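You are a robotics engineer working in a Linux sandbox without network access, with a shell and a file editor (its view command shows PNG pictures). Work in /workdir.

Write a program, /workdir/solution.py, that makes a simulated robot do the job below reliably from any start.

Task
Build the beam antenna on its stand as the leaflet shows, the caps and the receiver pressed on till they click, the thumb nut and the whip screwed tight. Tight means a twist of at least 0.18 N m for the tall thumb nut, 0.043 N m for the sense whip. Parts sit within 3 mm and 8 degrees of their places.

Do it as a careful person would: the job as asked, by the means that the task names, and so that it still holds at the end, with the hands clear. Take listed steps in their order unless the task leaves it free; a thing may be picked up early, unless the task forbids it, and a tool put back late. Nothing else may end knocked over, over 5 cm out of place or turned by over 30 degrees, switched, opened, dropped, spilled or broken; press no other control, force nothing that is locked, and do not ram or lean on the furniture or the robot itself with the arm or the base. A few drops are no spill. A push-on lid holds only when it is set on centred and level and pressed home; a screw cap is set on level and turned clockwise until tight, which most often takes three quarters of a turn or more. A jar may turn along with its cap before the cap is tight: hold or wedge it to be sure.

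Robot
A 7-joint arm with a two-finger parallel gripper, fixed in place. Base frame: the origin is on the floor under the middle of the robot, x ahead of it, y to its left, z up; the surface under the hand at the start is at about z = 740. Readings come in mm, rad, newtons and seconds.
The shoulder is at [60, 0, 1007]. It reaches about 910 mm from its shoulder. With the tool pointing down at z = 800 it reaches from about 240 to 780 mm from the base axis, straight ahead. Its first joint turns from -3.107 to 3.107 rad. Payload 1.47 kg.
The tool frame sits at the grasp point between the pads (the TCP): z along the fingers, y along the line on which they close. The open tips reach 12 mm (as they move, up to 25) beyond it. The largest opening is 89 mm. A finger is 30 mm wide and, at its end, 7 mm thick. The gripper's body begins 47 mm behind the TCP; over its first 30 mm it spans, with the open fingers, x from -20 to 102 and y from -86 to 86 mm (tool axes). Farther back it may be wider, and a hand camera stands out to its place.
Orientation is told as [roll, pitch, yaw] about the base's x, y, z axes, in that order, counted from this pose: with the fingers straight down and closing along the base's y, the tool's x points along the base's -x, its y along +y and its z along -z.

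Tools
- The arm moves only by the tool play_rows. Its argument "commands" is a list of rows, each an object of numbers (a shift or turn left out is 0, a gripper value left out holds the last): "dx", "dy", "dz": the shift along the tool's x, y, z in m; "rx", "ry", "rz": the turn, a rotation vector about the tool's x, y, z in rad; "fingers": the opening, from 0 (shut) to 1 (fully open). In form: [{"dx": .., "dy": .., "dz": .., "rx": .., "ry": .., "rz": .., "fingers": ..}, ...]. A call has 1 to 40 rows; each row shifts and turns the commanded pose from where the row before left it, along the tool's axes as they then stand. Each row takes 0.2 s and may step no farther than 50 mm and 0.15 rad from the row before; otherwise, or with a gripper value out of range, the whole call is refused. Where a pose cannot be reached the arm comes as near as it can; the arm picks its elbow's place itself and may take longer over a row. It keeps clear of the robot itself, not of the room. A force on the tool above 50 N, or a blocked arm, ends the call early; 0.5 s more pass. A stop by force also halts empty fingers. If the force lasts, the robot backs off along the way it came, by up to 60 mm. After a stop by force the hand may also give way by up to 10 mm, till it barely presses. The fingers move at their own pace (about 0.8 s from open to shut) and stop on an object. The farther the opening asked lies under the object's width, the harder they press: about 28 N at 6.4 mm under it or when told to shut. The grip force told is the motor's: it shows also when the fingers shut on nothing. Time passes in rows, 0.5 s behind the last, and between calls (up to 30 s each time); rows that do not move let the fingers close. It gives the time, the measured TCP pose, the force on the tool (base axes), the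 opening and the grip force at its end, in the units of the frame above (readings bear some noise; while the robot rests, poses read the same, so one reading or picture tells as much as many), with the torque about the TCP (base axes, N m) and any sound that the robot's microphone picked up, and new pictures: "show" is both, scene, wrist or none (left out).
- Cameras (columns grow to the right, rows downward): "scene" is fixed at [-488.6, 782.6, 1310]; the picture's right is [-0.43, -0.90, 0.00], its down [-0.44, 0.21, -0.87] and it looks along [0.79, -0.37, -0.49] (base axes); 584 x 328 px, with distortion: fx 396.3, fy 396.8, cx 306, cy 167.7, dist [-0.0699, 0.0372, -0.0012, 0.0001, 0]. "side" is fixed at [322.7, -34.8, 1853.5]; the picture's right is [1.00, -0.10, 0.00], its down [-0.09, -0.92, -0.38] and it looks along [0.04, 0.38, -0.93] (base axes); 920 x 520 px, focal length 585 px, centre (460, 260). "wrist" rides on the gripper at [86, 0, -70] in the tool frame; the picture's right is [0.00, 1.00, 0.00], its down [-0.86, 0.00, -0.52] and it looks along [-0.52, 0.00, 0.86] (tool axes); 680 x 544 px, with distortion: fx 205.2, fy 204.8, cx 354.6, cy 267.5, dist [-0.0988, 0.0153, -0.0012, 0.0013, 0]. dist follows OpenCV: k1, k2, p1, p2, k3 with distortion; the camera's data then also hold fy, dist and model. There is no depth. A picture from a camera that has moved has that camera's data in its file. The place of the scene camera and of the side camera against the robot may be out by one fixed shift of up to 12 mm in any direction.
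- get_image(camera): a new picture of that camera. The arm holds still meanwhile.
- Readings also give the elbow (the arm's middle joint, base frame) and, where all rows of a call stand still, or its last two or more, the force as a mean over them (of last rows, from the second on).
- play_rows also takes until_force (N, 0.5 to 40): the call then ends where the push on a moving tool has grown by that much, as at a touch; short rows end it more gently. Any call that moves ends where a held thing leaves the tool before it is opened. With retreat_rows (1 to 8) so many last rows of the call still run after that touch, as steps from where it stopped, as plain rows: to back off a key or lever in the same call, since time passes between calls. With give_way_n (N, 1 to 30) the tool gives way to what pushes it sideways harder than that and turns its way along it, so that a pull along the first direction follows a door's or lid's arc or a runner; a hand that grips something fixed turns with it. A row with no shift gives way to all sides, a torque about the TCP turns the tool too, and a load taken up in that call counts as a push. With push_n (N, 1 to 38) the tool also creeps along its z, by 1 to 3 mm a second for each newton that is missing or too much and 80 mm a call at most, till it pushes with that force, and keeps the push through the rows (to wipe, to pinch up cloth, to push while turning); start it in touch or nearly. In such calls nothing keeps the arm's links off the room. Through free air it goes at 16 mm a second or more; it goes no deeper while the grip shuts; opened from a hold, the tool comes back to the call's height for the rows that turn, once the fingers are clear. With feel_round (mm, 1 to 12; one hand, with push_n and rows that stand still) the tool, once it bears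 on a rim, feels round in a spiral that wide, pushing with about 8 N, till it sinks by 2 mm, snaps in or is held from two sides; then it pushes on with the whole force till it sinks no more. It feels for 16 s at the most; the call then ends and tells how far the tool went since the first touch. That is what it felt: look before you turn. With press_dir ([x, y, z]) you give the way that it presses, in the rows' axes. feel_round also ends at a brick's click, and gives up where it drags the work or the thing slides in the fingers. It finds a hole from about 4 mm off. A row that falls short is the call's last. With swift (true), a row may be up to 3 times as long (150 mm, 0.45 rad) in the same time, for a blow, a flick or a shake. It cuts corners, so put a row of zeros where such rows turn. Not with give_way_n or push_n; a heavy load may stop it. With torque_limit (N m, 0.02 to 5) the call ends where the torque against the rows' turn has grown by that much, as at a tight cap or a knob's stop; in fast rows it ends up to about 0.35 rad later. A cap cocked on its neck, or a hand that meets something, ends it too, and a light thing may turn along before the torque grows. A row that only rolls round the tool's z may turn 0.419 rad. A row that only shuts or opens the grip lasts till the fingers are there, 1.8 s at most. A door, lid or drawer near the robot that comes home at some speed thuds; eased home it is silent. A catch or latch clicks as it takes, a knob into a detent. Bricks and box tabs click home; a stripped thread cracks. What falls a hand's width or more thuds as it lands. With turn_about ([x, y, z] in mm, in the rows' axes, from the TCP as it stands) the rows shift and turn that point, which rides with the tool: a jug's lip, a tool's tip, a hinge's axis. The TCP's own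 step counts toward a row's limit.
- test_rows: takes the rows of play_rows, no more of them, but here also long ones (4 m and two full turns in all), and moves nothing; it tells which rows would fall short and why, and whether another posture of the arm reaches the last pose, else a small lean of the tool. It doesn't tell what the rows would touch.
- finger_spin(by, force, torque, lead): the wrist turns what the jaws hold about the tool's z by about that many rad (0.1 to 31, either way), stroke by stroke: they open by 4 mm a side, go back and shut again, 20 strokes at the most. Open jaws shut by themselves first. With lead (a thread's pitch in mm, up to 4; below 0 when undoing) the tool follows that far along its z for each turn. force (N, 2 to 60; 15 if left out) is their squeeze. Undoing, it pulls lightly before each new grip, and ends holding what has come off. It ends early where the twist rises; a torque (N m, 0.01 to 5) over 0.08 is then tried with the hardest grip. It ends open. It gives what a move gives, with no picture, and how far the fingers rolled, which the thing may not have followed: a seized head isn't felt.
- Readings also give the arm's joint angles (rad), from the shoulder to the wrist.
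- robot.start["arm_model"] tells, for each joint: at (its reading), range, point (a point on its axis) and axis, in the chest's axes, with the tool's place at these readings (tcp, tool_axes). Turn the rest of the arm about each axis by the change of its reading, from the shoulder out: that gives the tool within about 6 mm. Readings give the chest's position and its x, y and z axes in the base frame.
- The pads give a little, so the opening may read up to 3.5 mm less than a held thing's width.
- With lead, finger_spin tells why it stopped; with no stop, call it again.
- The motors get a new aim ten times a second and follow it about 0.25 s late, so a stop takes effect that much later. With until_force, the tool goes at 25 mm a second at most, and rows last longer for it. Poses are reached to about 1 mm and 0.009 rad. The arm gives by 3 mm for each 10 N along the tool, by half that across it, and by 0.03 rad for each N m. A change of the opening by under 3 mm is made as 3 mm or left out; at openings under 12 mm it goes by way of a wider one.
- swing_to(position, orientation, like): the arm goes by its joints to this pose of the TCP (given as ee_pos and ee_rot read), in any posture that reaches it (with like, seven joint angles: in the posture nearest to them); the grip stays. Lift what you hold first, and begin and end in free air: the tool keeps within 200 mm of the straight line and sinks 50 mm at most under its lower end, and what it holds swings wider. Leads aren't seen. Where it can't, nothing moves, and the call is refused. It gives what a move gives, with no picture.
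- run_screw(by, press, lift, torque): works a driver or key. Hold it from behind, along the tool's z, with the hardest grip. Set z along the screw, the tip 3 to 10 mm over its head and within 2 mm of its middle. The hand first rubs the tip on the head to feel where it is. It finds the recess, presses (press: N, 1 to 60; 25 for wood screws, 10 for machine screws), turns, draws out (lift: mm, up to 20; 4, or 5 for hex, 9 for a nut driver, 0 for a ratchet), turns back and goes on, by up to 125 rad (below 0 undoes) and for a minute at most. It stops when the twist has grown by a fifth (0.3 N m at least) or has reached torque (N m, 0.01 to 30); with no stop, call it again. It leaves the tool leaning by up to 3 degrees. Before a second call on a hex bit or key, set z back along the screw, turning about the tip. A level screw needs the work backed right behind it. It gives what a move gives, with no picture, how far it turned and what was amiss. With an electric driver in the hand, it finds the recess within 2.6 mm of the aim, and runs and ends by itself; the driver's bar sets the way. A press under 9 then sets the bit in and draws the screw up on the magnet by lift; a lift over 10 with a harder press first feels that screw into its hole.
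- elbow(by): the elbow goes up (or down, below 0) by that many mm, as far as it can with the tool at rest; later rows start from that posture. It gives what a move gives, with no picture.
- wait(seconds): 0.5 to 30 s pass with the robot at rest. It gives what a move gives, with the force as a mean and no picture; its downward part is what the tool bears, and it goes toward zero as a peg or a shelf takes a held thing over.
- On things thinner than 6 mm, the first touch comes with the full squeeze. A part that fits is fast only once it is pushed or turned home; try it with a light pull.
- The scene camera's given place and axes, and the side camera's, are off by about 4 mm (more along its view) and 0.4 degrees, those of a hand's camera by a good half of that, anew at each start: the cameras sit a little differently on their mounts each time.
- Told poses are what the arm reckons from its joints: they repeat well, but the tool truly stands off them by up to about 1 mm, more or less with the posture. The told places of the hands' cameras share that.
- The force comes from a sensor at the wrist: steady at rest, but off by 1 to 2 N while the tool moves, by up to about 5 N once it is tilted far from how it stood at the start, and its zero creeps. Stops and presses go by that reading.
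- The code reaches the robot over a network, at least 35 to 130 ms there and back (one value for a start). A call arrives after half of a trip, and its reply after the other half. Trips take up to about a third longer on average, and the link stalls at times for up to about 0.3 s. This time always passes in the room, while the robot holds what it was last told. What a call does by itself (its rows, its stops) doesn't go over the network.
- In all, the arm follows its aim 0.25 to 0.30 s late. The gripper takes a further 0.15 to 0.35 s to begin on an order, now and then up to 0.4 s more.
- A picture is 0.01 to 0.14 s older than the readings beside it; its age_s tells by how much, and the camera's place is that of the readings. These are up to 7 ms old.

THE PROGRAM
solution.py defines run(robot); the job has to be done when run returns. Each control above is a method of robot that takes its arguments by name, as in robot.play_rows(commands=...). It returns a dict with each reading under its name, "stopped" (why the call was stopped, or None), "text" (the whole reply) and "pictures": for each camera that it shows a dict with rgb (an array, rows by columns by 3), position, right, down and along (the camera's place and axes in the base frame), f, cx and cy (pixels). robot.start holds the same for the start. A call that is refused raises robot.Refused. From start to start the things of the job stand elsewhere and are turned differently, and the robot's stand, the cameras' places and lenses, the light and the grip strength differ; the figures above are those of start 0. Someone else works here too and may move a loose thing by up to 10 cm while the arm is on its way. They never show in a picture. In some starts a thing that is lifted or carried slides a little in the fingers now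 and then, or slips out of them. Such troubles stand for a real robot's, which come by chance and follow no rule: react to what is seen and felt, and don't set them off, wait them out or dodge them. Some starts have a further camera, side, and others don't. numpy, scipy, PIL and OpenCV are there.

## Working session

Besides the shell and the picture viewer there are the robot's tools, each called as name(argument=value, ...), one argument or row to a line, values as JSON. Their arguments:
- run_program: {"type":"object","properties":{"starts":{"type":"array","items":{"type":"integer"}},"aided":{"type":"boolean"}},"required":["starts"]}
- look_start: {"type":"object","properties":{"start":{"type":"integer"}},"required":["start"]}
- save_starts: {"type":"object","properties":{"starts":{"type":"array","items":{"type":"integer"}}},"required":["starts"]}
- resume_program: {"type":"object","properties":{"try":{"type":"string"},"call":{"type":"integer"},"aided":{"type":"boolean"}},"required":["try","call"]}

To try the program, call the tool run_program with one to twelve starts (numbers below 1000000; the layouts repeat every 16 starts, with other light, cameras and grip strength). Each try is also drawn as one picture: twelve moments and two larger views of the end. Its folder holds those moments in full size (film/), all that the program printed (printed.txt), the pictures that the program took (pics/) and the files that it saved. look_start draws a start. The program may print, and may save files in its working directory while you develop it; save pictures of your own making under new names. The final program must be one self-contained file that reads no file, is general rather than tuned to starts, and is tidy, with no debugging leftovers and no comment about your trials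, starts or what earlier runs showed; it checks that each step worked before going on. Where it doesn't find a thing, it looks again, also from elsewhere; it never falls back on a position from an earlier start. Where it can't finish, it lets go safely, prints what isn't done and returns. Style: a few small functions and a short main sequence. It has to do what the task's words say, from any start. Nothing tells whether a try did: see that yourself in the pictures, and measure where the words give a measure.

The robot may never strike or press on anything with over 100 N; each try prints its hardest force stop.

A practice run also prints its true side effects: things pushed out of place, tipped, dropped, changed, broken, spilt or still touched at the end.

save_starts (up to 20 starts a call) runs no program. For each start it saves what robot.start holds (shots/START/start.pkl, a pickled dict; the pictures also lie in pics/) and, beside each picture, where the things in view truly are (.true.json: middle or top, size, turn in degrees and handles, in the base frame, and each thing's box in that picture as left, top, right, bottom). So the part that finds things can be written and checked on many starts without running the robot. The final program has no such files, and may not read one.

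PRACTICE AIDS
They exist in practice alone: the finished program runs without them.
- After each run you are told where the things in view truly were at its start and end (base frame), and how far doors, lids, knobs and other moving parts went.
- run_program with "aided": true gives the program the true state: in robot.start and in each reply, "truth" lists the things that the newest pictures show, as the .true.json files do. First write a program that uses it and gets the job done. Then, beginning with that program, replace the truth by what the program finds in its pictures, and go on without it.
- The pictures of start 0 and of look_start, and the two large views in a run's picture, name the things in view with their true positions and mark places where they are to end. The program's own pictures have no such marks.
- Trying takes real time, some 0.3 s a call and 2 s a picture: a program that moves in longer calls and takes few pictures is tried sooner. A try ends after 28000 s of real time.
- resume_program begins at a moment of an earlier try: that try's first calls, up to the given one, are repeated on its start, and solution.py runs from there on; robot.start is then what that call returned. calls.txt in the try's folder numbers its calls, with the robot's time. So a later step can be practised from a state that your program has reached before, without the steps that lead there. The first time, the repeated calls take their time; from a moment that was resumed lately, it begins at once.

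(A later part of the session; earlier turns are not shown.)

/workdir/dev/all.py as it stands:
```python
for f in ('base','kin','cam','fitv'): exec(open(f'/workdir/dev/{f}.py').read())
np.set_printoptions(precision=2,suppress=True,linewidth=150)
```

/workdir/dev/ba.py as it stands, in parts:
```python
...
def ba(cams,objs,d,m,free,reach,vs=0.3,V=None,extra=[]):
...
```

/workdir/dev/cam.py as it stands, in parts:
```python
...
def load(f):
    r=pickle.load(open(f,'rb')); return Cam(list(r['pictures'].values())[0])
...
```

```bash
cd /workdir
cat > /tmp/p.py <<'E'
import json,glob,numpy as np
for S in range(16):
    T={}
    for f in glob.glob(f'/workdir/shots/{S}/pics/*.true.json'):
        t=json.load(open(f)); t=t if isinstance(t,list) else t['things']
        for x in t: T[x['name'],tuple(x['centre'])]=x
    for x in T.values():
        c=np.array(x['centre']); r=np.hypot(c[0]-60,c[1]); az=np.degrees(np.arctan2(c[1],c[0]-60))
        if r>705 or r<250: print(S,x['name'],c,round(r),'rod off radial',round(abs((x['yaw']+90-az+90)%180-90)))
        if 'rec' in x['name'] and (x['tilt']!=90 or c[2]!=756): print(S,'   ',x)
        if 'cap' in x['name'] and (x['tilt']!=0 or c[2]!=747): print(S,'   ',x)
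        if 'whip' in x['name'] and (x['tilt']!=95 or c[2]!=747): print(S,'   ',x)
        if 'nut' in x['name'] and (x['tilt']!=78 or c[2]!=751): print(S,'   ',x)
E
python3 /tmp/p.py | cut -c1-200
```

```text
0 blue antenna element [842. 338. 747.] 852 rod off radial 66
0 push cap [100. 777. 747.] 778 rod off radial 63
0 push cap [100. 712. 747.] 713 rod off radial 70
0 push cap [347. 686. 747.] 744 rod off radial 8
1 push cap [285.  91. 747.] 243 rod off radial 10
1 push cap [726. 323. 747.] 740 rod off radial 55
3 push cap [148. 736. 747.] 741 rod off radial 3
5 orange antenna element [ 804. -197.  747.] 770 rod off radial 57
5 push cap [643. 466. 747.] 746 rod off radial 48
5     {'name': 'signal receiver', 'centre': [429.0, 297.0, 758.0], 'size': [44.0, 32.0, 42.0], 'yaw': -39.0, 'tilt': 96, 'foot_top_z': [739.0, 777.0], 'box': [264, 213, 285, 235]}
6 blue antenna element [808. 297. 747.] 805 rod off radial 60
6 tall thumb nut [269. 703. 751.] 733 rod off radial 82
6 push cap [175. 775. 747.] 783 rod off radial 78
6     {'name': 'signal receiver', 'centre': [162.0, 646.0, 760.0], 'size': [44.0, 32.0, 42.0], 'yaw': -44.0, 'tilt': 90, 'foot_top_z': [744.0, 776.0], 'box': [215, 229, 238, 254]}
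7 yellow antenna element [798. 286. 747.] 791 rod off radial 41
7     {'name': 'signal receiver', 'centre': [66.0, 666.0, 760.0], 'size': [44.0, 32.0, 42.0], 'yaw': 1.0, 'tilt': 90, 'foot_top_z': [744.0, 776.0], 'box': [172, 217, 193, 240]}
8 orange antenna element [ 816. -124.  747.] 766 rod off radial 17
8 push cap [536. 619. 747.] 781 rod off radial 4
8 push cap [731. 552. 747.] 869 rod off radial 64
9 orange antenna element [831. 171. 747.] 790 rod off radial 83
10 orange antenna element [ 761. -121.  747.] 711 rod off radial 29
10 tall thumb nut [487. 606. 751.] 741 rod off radial 64
10 push cap [698. 361. 747.] 733 rod off radial 11
10 signal receiver [648. 396. 756.] 709 rod off radial 33
11 push cap [500. 567. 747.] 718 rod off radial 58
12 orange antenna element [ 605. -455.  747.] 710 rod off radial 47
13 antenna boom [272. 109. 759.] 238 rod off radial 31
13 orange antenna element [ 802. -317.  747.] 807 rod off radial 13
13 push cap [672. 381. 747.] 721 rod off radial 51
14 green antenna element [ 684. -376.  747.] 729 rod off radial 63
14 push cap [654. 396. 747.] 714 rod off radial 56
14     {'name': 'signal receiver', 'centre': [531.0, 437.0, 760.0], 'size': [44.0, 32.0, 42.0], 'yaw': 10.0, 'tilt': 90, 'foot_top_z': [744.0, 776.0], 'box': [184, 260, 212, 283]}
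15 orange antenna element [ 646. -526.  747.] 787 rod off radial 25
15 green antenna element [ 750. -385.  747.] 790 rod off radial 7
```

```bash
cd /workdir
cat > /tmp/p.py <<'E'
exec(open('/workdir/dev/ba.py').read())
for S in (1,3,7,12):
    log=pickle.load(open(f'data/survey{S}.pkl','rb'))
    for r in log:
        c=Cam(r['pictures']['wrist']); im=c.rgb
        g=np.array([(x,y,740) for x in range(0,900,15) for y in range(-500,800,15) if 380<np.hypot(x-60,y)<650],float)
        q=(g-c.p)@c.R.T; g=g[(q[:,2]>0.6*np.hypot(q[:,0],q[:,1]))]; uv=c.px(g).round().astype(int); uv=uv[(uv[:,0]>0)&(uv[:,0]<679)&(uv[:,1]>0)&(uv[:,1]<300)]
        print(S,np.median(im[uv[:,1],uv[:,0]],0),'hand',np.median(im[480:540,300:400].reshape(-1,3),0), end=' | ')
    print()
import glob
for f in sorted(glob.glob('runs/004_start1/*.pkl')):
    c=load(f); print(f[16:-4],np.median(c.rgb[:280,100:600].reshape(-1,3),0),end=' ')
E
python3 /tmp/p.py
```

```text
1 [126. 130. 131.] hand [149. 149. 147.] | 1 [131. 134. 135.] hand [161. 160. 157.] | 1 [119. 122. 122.] hand [139. 137. 134.] | 1 [135. 138. 138.] hand [139. 138. 133.] | 1 [142. 145. 145.] hand [168. 167. 163.] | 1 [110.  105.5  99.5] hand [153. 152. 149.] | 
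3 [141.  144.  146.5] hand [167. 169. 169.] | 3 [120. 120. 114.] hand [224. 226. 225.] | 3 [167. 174. 178.] hand [217. 218. 216.] | 3 [149. 154. 157.] hand [188. 189. 186.] | 3 [150. 155. 157.] hand [168. 168. 164.] | 3 [168. 174. 176.] hand [212. 213. 210.] | 
7 [113. 106. 104.] hand [133. 123. 117.] | 7 [133. 126. 122.] hand [165. 152. 144.] | 7 [134. 127. 123.] hand [148. 135. 127.] | 7 [127.5 120.  118. ] hand [162. 148. 141.] | 7 [133. 127. 124.] hand [167. 154. 146.] | 7 [105.  96.  87.] hand [197. 182. 174.] | 
12 [105. 112. 113.] hand [116. 120. 120.] | 12 [109. 116. 119.] hand [132. 136. 135.] | 12 [102. 109. 110.] hand [117. 120. 118.] | 12 [108. 115. 117.] hand [114. 117. 115.] | 12 [117. 125. 127.] hand [136. 140. 138.] | 12 [104. 104.  99.] hand [143. 148. 147.] | 
cap [105. 108. 108.] el [109. 111. 125.] jig90 [112. 115. 115.] nut-80 [103. 106. 106.] nut0 [103. 106. 106.] nut100 [ 98. 100. 101.] post [104. 109. 111.] post2 [108. 108. 109.] rec-90 [109. 113. 113.] rec150 [108. 112. 112.] rectop [127. 132. 132.] sock [100. 104. 105.] socktop [124. 128. 128.] st-100 [97. 99. 99.] st0 [76. 74. 74.] st100 [99. 94. 86.] stlow [64. 65. 66.] sttop [98. 98. 95.] whip-21 [113. 116. 116.] whip0 [115. 118. 117.] whip159 [115. 118. 119.] whip70 [108. 111. 111.] 
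```

```bash
cd /workdir && python3 - <<'E'
exec(open('/workdir/dev/ba.py').read())
s=pickle.load(open('shots/1/start.pkl','rb'))
a=cv2.resize(s['pictures']['scene']['rgb'][:,:,::-1],None,fx=2,fy=2,interpolation=cv2.INTER_CUBIC)[100:600,100:900]
b=cv2.resize(s['pictures']['side']['rgb'][:,:,::-1],None,fx=2,fy=2,interpolation=cv2.INTER_CUBIC)[0:700,300:1300]
c=[load(f'runs/004_start1/{n}.pkl').rgb[130:330,255:455,::-1] for n in ('rectop','rec150','rec-90','jig90','el')]
c=np.hstack([cv2.resize(x,None,fx=2,fy=2,interpolation=cv2.INTER_CUBIC) for x in c])
top=np.zeros((700,2000,3),np.uint8); top[:500,:800]=a; top[:,800:1800]=b
cv2.imwrite('/tmp/v.png',np.vstack([top,c]))
E
```

```text
(no output)
```

View /tmp/v.png

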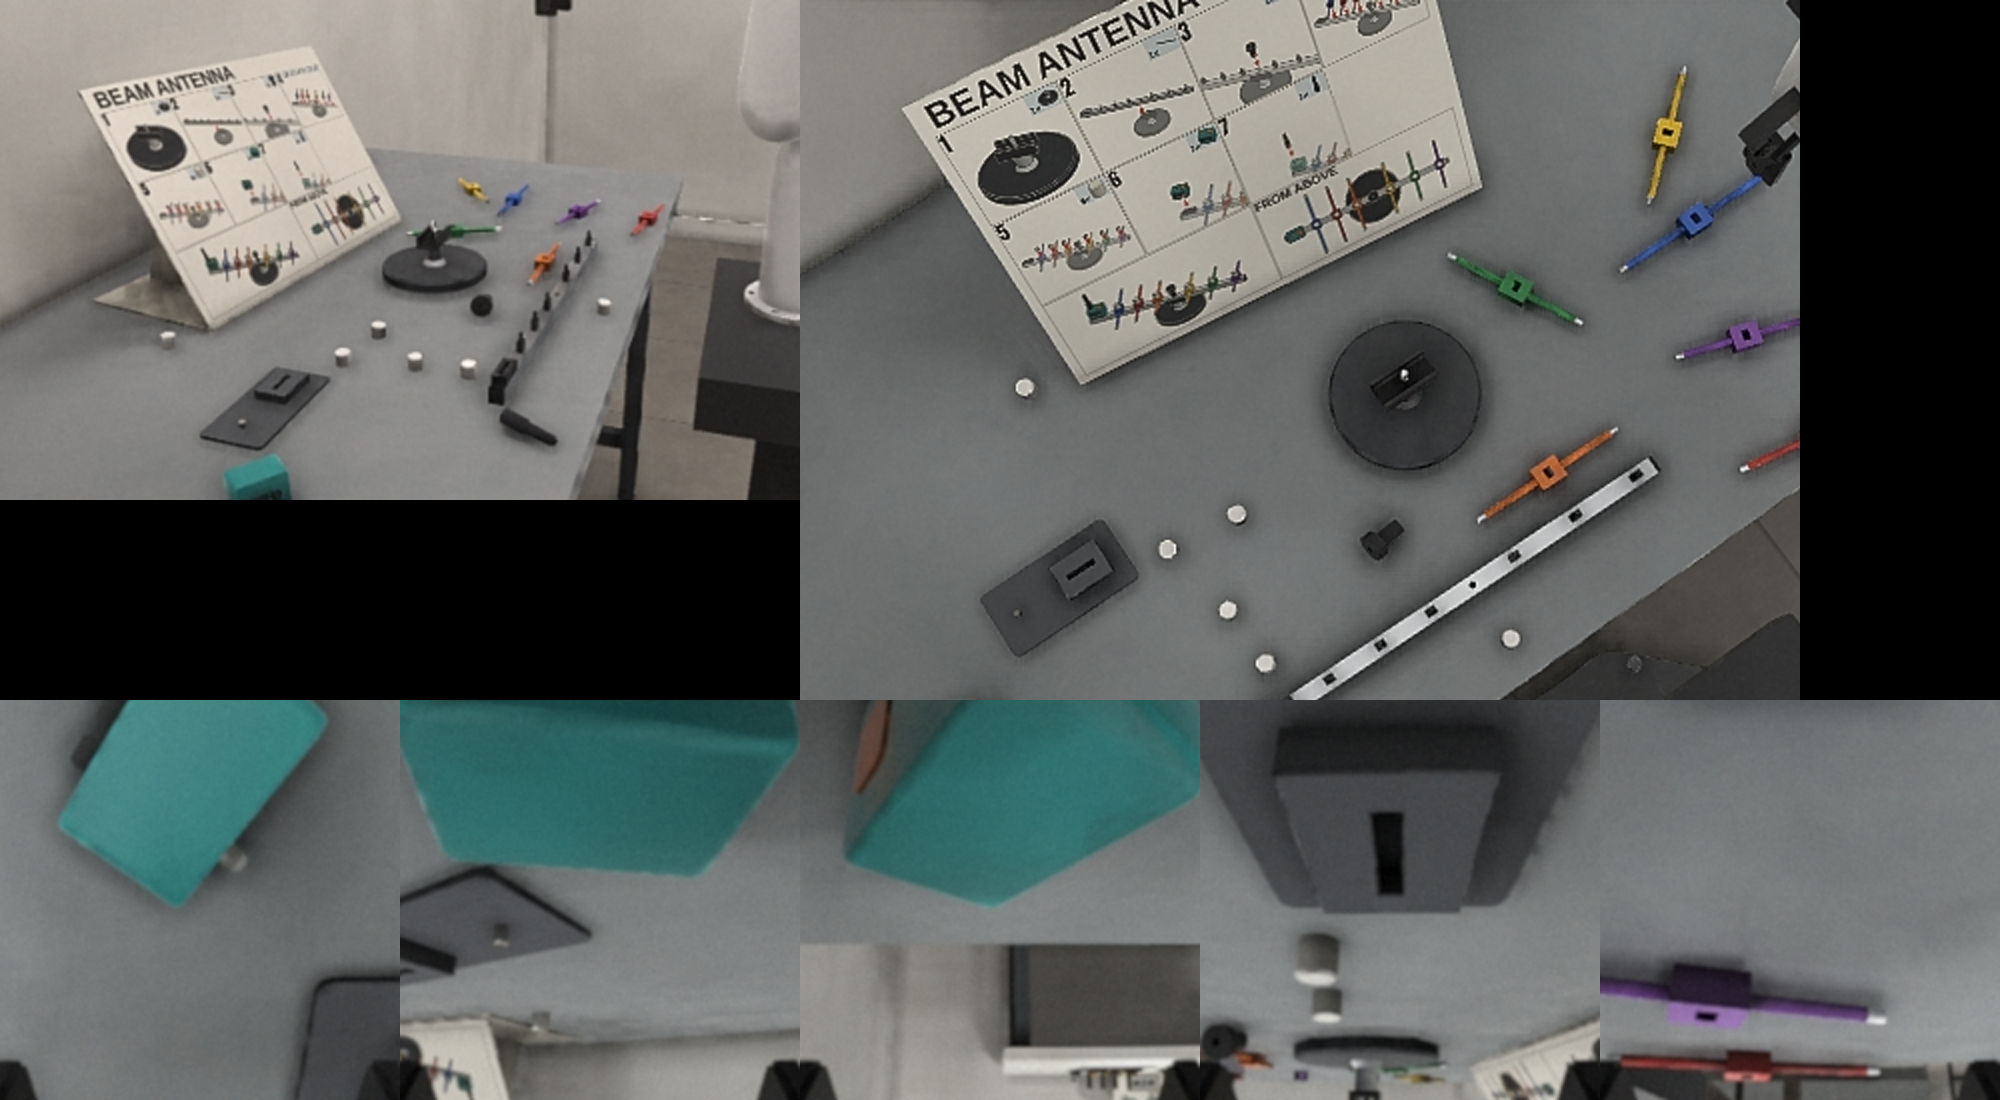

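```bash
cd /workdir; ls; ls dev data runs | head -120
```

```text
data
dev
pics
runs
shots
solution.py
start0
data:
survey0.pkl
survey1.pkl
survey10.pkl
survey11.pkl
survey12.pkl
survey13.pkl
survey14.pkl
survey15.pkl
survey2.pkl
survey3.pkl
survey4.pkl
survey5.pkl
survey6.pkl
survey7.pkl
survey8.pkl
survey9.pkl

dev:
all.py
ba.py
ba1.pkl
ba2.pkl
base.py
cam.py
e1.py
e10.py
e11.py
e12.py
e13.py
e14.py
e15.py
e16.py
e17.py
e2.py
e3.py
e4.py
e5.py
e6.py
e7.py
e8.py
e9.py
fitv.py
ik.py
kin.py
mont.py
x.py

runs:
002_start14
003_start1
004_start1
005_start1
006_start1
007_start1
008_start0
008_start1
008_start2
008_start3
008_start4
008_start5
008_start6
008_start7
009_start10
009_start11
009_start12
009_start13
009_start14
009_start15
009_start8
009_start9
010_start1
011_start1
012_start1
013_start1
014_start1
015_start1
016_start1
017_start1
018_start1
019_start1
020_start1
021_start1
022_start1
023_start1
024_start1
025_start1
```

```bash
cd /workdir/dev; cat base.py ik.py kin.py x.py cam.py
```

```text
import numpy as np, cv2, pickle
from scipy.spatial.transform import Rotation as Rot
R0 = np.diag([-1.0, 1.0, -1.0])
def rot(v): return Rot.from_rotvec(np.asarray(v,float)).as_matrix()
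def R_of(rpy): return Rot.from_euler('xyz', rpy).as_matrix() @ R0
def rpy_of(R): return Rot.from_matrix(R @ R0).as_euler('xyz')
def down(yaw, pitch=0.0, roll=0.0): return R_of([roll, pitch, yaw])
class Arm:
    def __init__(s, robot):
        s.r = robot; s.take(robot.start); s.p, s.R = s.mp.copy(), s.mR.copy(); s.n=0; s.log=[]
    def take(s, rep):
        s.rep = rep; s.mp = np.array(rep['ee_pos'], float); s.mR = R_of(rep['ee_rot']); return rep
    def rows(s, p, R, step=45, ang=0.14, fingers=None):
        p=np.asarray(p,float)
        rv = Rot.from_matrix(s.R.T @ R).as_rotvec()
        n = int(max(1, np.ceil(np.linalg.norm(p - s.p) / step), np.ceil(np.linalg.norm(rv) / ang)))
        out = []
        for i in range(n):
            d = (s.R @ rot(rv * i / n)).T @ (p - s.p) / n / 1000
            row = dict(zip(('dx', 'dy', 'dz', 'rx', 'ry', 'rz'), map(float, (*d, *(rv / n)))))
            if fingers is not None: row['fingers'] = fingers
            out.append(row)
        return out
    def move(s, p, R=None, step=45, ang=0.14, fingers=None, **kw):
        R = s.R if R is None else R
        rows = s.rows(p, R, step, ang, fingers)
        for i in range(0, len(rows), 40):
            rep = s.take(s.r.play_rows(commands=rows[i:i + 40], **kw))
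        s.p, s.R = np.asarray(p, float), R
        if rep['stopped']: s.p=s.mp.copy()
        if getattr(s,'verbose',0): print('move', np.round(p,1), np.round(s.mp-p,1), np.round(Rot.from_matrix(s.mR@R.T).as_rotvec(),4), rep['stopped'], rep['force'], rep['joint angles'], rep['time_s'])
        return rep
    def swing(s,p,R,like=None):
        kw={} if like is None else dict(like=list(map(float,like)))
        rep=s.take(s.r.swing_to(position=list(map(float,p)),orientation=list(map(float,rpy_of(R))),**kw))
        s.p, s.R = np.asarray(p, float), R
        print('swing', np.round(p,1), np.round(s.mp-p,1), np.round(Rot.from_matrix(s.mR@R.T).as_rotvec(),4), rep['stopped'], rep['force'], rep['joint angles'], rep['time_s'])
        return rep
    def shot(s, name, cam='wrist'):
        rep = s.r.get_image(camera=cam)
        pickle.dump(rep, open(name + '.pkl', 'wb'))
        return rep
def u(a): return np.array([np.cos(np.radians(a)),np.sin(np.radians(a)),0])
def tool(z,x):
    z=np.array(z,float); z/=np.linalg.norm(z); y=np.cross(z,x); y/=np.linalg.norm(y); return np.c_[np.cross(y,z),y,z]
EZ=np.array([0,0,1.])
def tipz(o): return 12+np.sqrt(55**2-(35.465-(89-o)/2)**2)-42.04
def say(tag,rep): print(tag,'|',' | '.join(l for l in rep['text'].split('\n') if not l.startswith(('chest','elbow','joint','truth'))))
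def grip(a,mm): return a.take(a.r.play_rows(commands=[{'fingers':float(mm/89)}]))
def goto(a,k,p,R):
    q=k.ik(np.array(p,float),R,0.06); rep=a.swing(p,R,q); return rep
def settle(a,p,R,n=2):
    for i in range(n):
        a.p,a.R=a.mp.copy(),a.mR.copy(); a.move(p,R)
def brief(tag,rep): print(tag,rep['time_s'],rep['ee_pos'],rep['ee_rot'],'F',rep.get('mean force',rep['force']),'T',rep['torque'],'o',rep['opening'],rep['finger_force'],[l[:60] for l in rep['text'].split('\n') if ':' not in l or l.split(':')[0] not in ('time_s','ee_pos','ee_rot','force','mean force','torque','opening','finger_force','joint angles','elbow','chest position','chest axes')and not l.startswith('joints allow')])
SHOULDER = np.array([60.0, 0, 1007])
LO = np.array([-3.05, -2.02, -3.05, -0.05, -3.05, -1.65, -3.05]); HI = np.array([3.05, 2.05, 3.05, 3.15, 3.05, 3.1, 3.05])
def postures(p, R):
    def solve(q7):
        e = np.cos(q7)[:, None] * R[:, 0] - np.sin(q7)[:, None] * R[:, 1]
        axis6 = np.cross(e, R[:, 2]); W = p - 246.8 * R[:, 2] - 76 * e - SHOULDER
        q1, r = np.arctan2(W[:, 1], W[:, 0]), np.hypot(W[:, 0], W[:, 1])
        c = ((W * W).sum(1) - 297.67 ** 2 - 351.16 ** 2) / (2 * 297.67 * 351.16)
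        bend = np.arccos(np.clip(c, -1, 1))
        q2 = np.arctan2(r, W[:, 2]) - np.arctan2(351.16 * np.sin(bend), 297.67 + 351.16 * np.cos(bend)) - 0.1773
        b = q2 + bend + 0.3998
        f = np.c_[np.sin(b) * np.cos(q1), np.sin(b) * np.sin(q1), np.cos(b)]; n = np.c_[-np.sin(q1), np.cos(q1), 0 * q1]
        q5 = np.arctan2((np.cross(n, axis6) * f).sum(1), (n * axis6).sum(1))
        q6 = np.arctan2((np.cross(f, R[:, 2]) * axis6).sum(1), f @ R[:, 2])
        return np.c_[q1, q2, 0 * q1, bend + 0.3998, q5, q6, q7], (axis6 * f).sum(1), W + SHOULDER
    t = np.linspace(-3.05, 3.05, 123); g = solve(t)[1]; i = np.nonzero(g[:-1] * g[1:] <= 0)[0]
    q, g, W = solve(t[i] + 0.05 * g[i] / (g[i] - g[i + 1] + 1e-12))
    return q, W
class Kin:
    def __init__(s, start):
        m = start['arm_model']
        C = np.array(start['chest axes'], float).T; c = np.array(start['chest position'], float)
        s.at = np.array(m['at']); s.lo, s.hi = np.array(m['range']).T
        s.pt = np.array(m['point']) @ C.T + c
        s.ax = np.array(m['axis']) @ C.T; s.ax /= np.linalg.norm(s.ax, axis=1)[:, None]
        s.tcp = C @ m['tcp'] + c; s.Rt = C @ np.array(m['tool_axes']).T
    def fk(s, q):
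        R, t, pts, axs = np.eye(3), np.zeros(3), [], []
        for a, p, Rj in zip(s.ax, s.pt, Rot.from_rotvec(s.ax * (q - s.at)[:, None]).as_matrix()):
            pts.append(R @ p + t); axs.append(R @ a)
            t = t + R @ (p - Rj @ p); R = R @ Rj
        return R @ s.tcp + t, R @ s.Rt, np.array(pts), np.array(axs)
    def ik(s, p, R, margin=0.12):
        best = None
        b = np.arctan2(p[1]-s.pt[0][1], p[0]-s.pt[0][0])
        for q7 in (-2.1, 0, 2.1):
            q = np.array([b, 0.2, 0, 1.6, 0, 1.2, q7])
            for it in range(60):
                fp, fR, pts, axs = s.fk(q)
                e = np.r_[(p - fp) / 300, Rot.from_matrix(R @ fR.T).as_rotvec()]
                J = np.vstack([np.cross(axs, fp - pts).T / 300, axs.T])
                Ji = J.T @ np.linalg.inv(J @ J.T + 1e-3 * np.eye(6))
                dq = Ji @ e + (it < 45) * (np.eye(7) - Ji @ J) @ (-0.5 * q * [0, 0, 1, 0, 0.1, 0, 0])
                q = np.clip(q + dq * min(1, 0.4 / np.abs(dq).max()), s.lo + margin, s.hi - margin)
            if np.linalg.norm(e) < 2e-3:
                cost = q[2] ** 2 + 0.1 * q[4] ** 2 + 0.02 * q[6] ** 2
                if best is None or cost < best[0]: best = cost, q
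        return None if best is None else best[1]
def truth(a,name,near=None,cam='wrist'):
    rep=a.r.get_image(camera=cam)
    c=[t for t in rep.get('truth',[]) if name in t['name']]
    if near is not None: c.sort(key=lambda t:np.linalg.norm(np.array(t['centre'])[:2]-np.array(near)[:2]))
    print('   truth',name,[(t['centre'],t['yaw'],t['tilt']) for t in c[:1]])
    return c[0] if c else None
def still(a,n=2,**kw): return a.take(a.r.play_rows(commands=[{}]*n,**kw))
def sync(a): a.p,a.R=a.mp.copy(),a.mR.copy()
def rotz(d): return rot([0,0,np.radians(d)])
ST=np.array([522.7,39.3,740.])
def tilted(axis_az,th):
    # tool on the +axis side, camera high
    h=u(axis_az); th=np.radians(th)
    return tool(-np.sin(th)*h-np.cos(th)*EZ, EZ)
def level(az,al): return tool(u(az)*np.cos(np.radians(al))-EZ*np.sin(np.radians(al)),u(az+90))
def high(p,R):
    q,W=postures(np.array(p,float),R); return q[W[:,2].argmax()]
class Cam:
    def __init__(s, pic):
        s.rgb = pic['rgb']; s.p = np.array(pic['position'], float)
        U,_,Vt = np.linalg.svd(np.array([pic['right'], pic['down'], pic['along']], float)); s.R=U@Vt
        s.K = np.array([[pic['f'], 0, pic['cx']], [0, pic.get('fy', pic['f']), pic['cy']], [0, 0, 1]])
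        s.d = np.array(pic.get('dist', np.zeros(5)), float)
    def px(s, P):
        P=np.asarray(P,float); c = (P - s.p) @ s.R.T
        x, y = c[..., 0] / c[..., 2], c[..., 1] / c[..., 2]; r2 = x * x + y * y
        k1, k2, p1, p2, k3 = s.d; g = 1 + r2 * (k1 + r2 * (k2 + r2 * k3))
        return np.stack([s.K[0, 0] * (x * g + 2 * p1 * x * y + p2 * (r2 + 2 * x * x)) + s.K[0, 2],
                         s.K[1, 1] * (y * g + p1 * (r2 + 2 * y * y) + 2 * p2 * x * y) + s.K[1, 2]], -1)
    def ray(s, uv):
        uv = np.asarray(uv, float)
        n = cv2.undistortPointsIter(uv.reshape(-1, 1, 2), s.K, s.d, None, None, (3, 50, 1e-8)).reshape(-1, 2)
        d = np.c_[n, np.ones(len(n))] @ s.R
        return (d / np.linalg.norm(d, axis=1)[:, None]).reshape(uv.shape[:-1] + (3,))
    def at(s, uv, z):
        d = s.ray(uv); return s.p + d * ((z - s.p[2]) / d[..., 2])[..., None]
def load(f):
    r=pickle.load(open(f,'rb')); return Cam(list(r['pictures'].values())[0])
def tri(obs):
    A=np.zeros((3,3)); b=np.zeros(3)
    for c,uv in obs:
        d=c.ray(uv); M=np.eye(3)-np.outer(d,d); A+=M; b+=M@c.p
    return np.linalg.solve(A,b)
```

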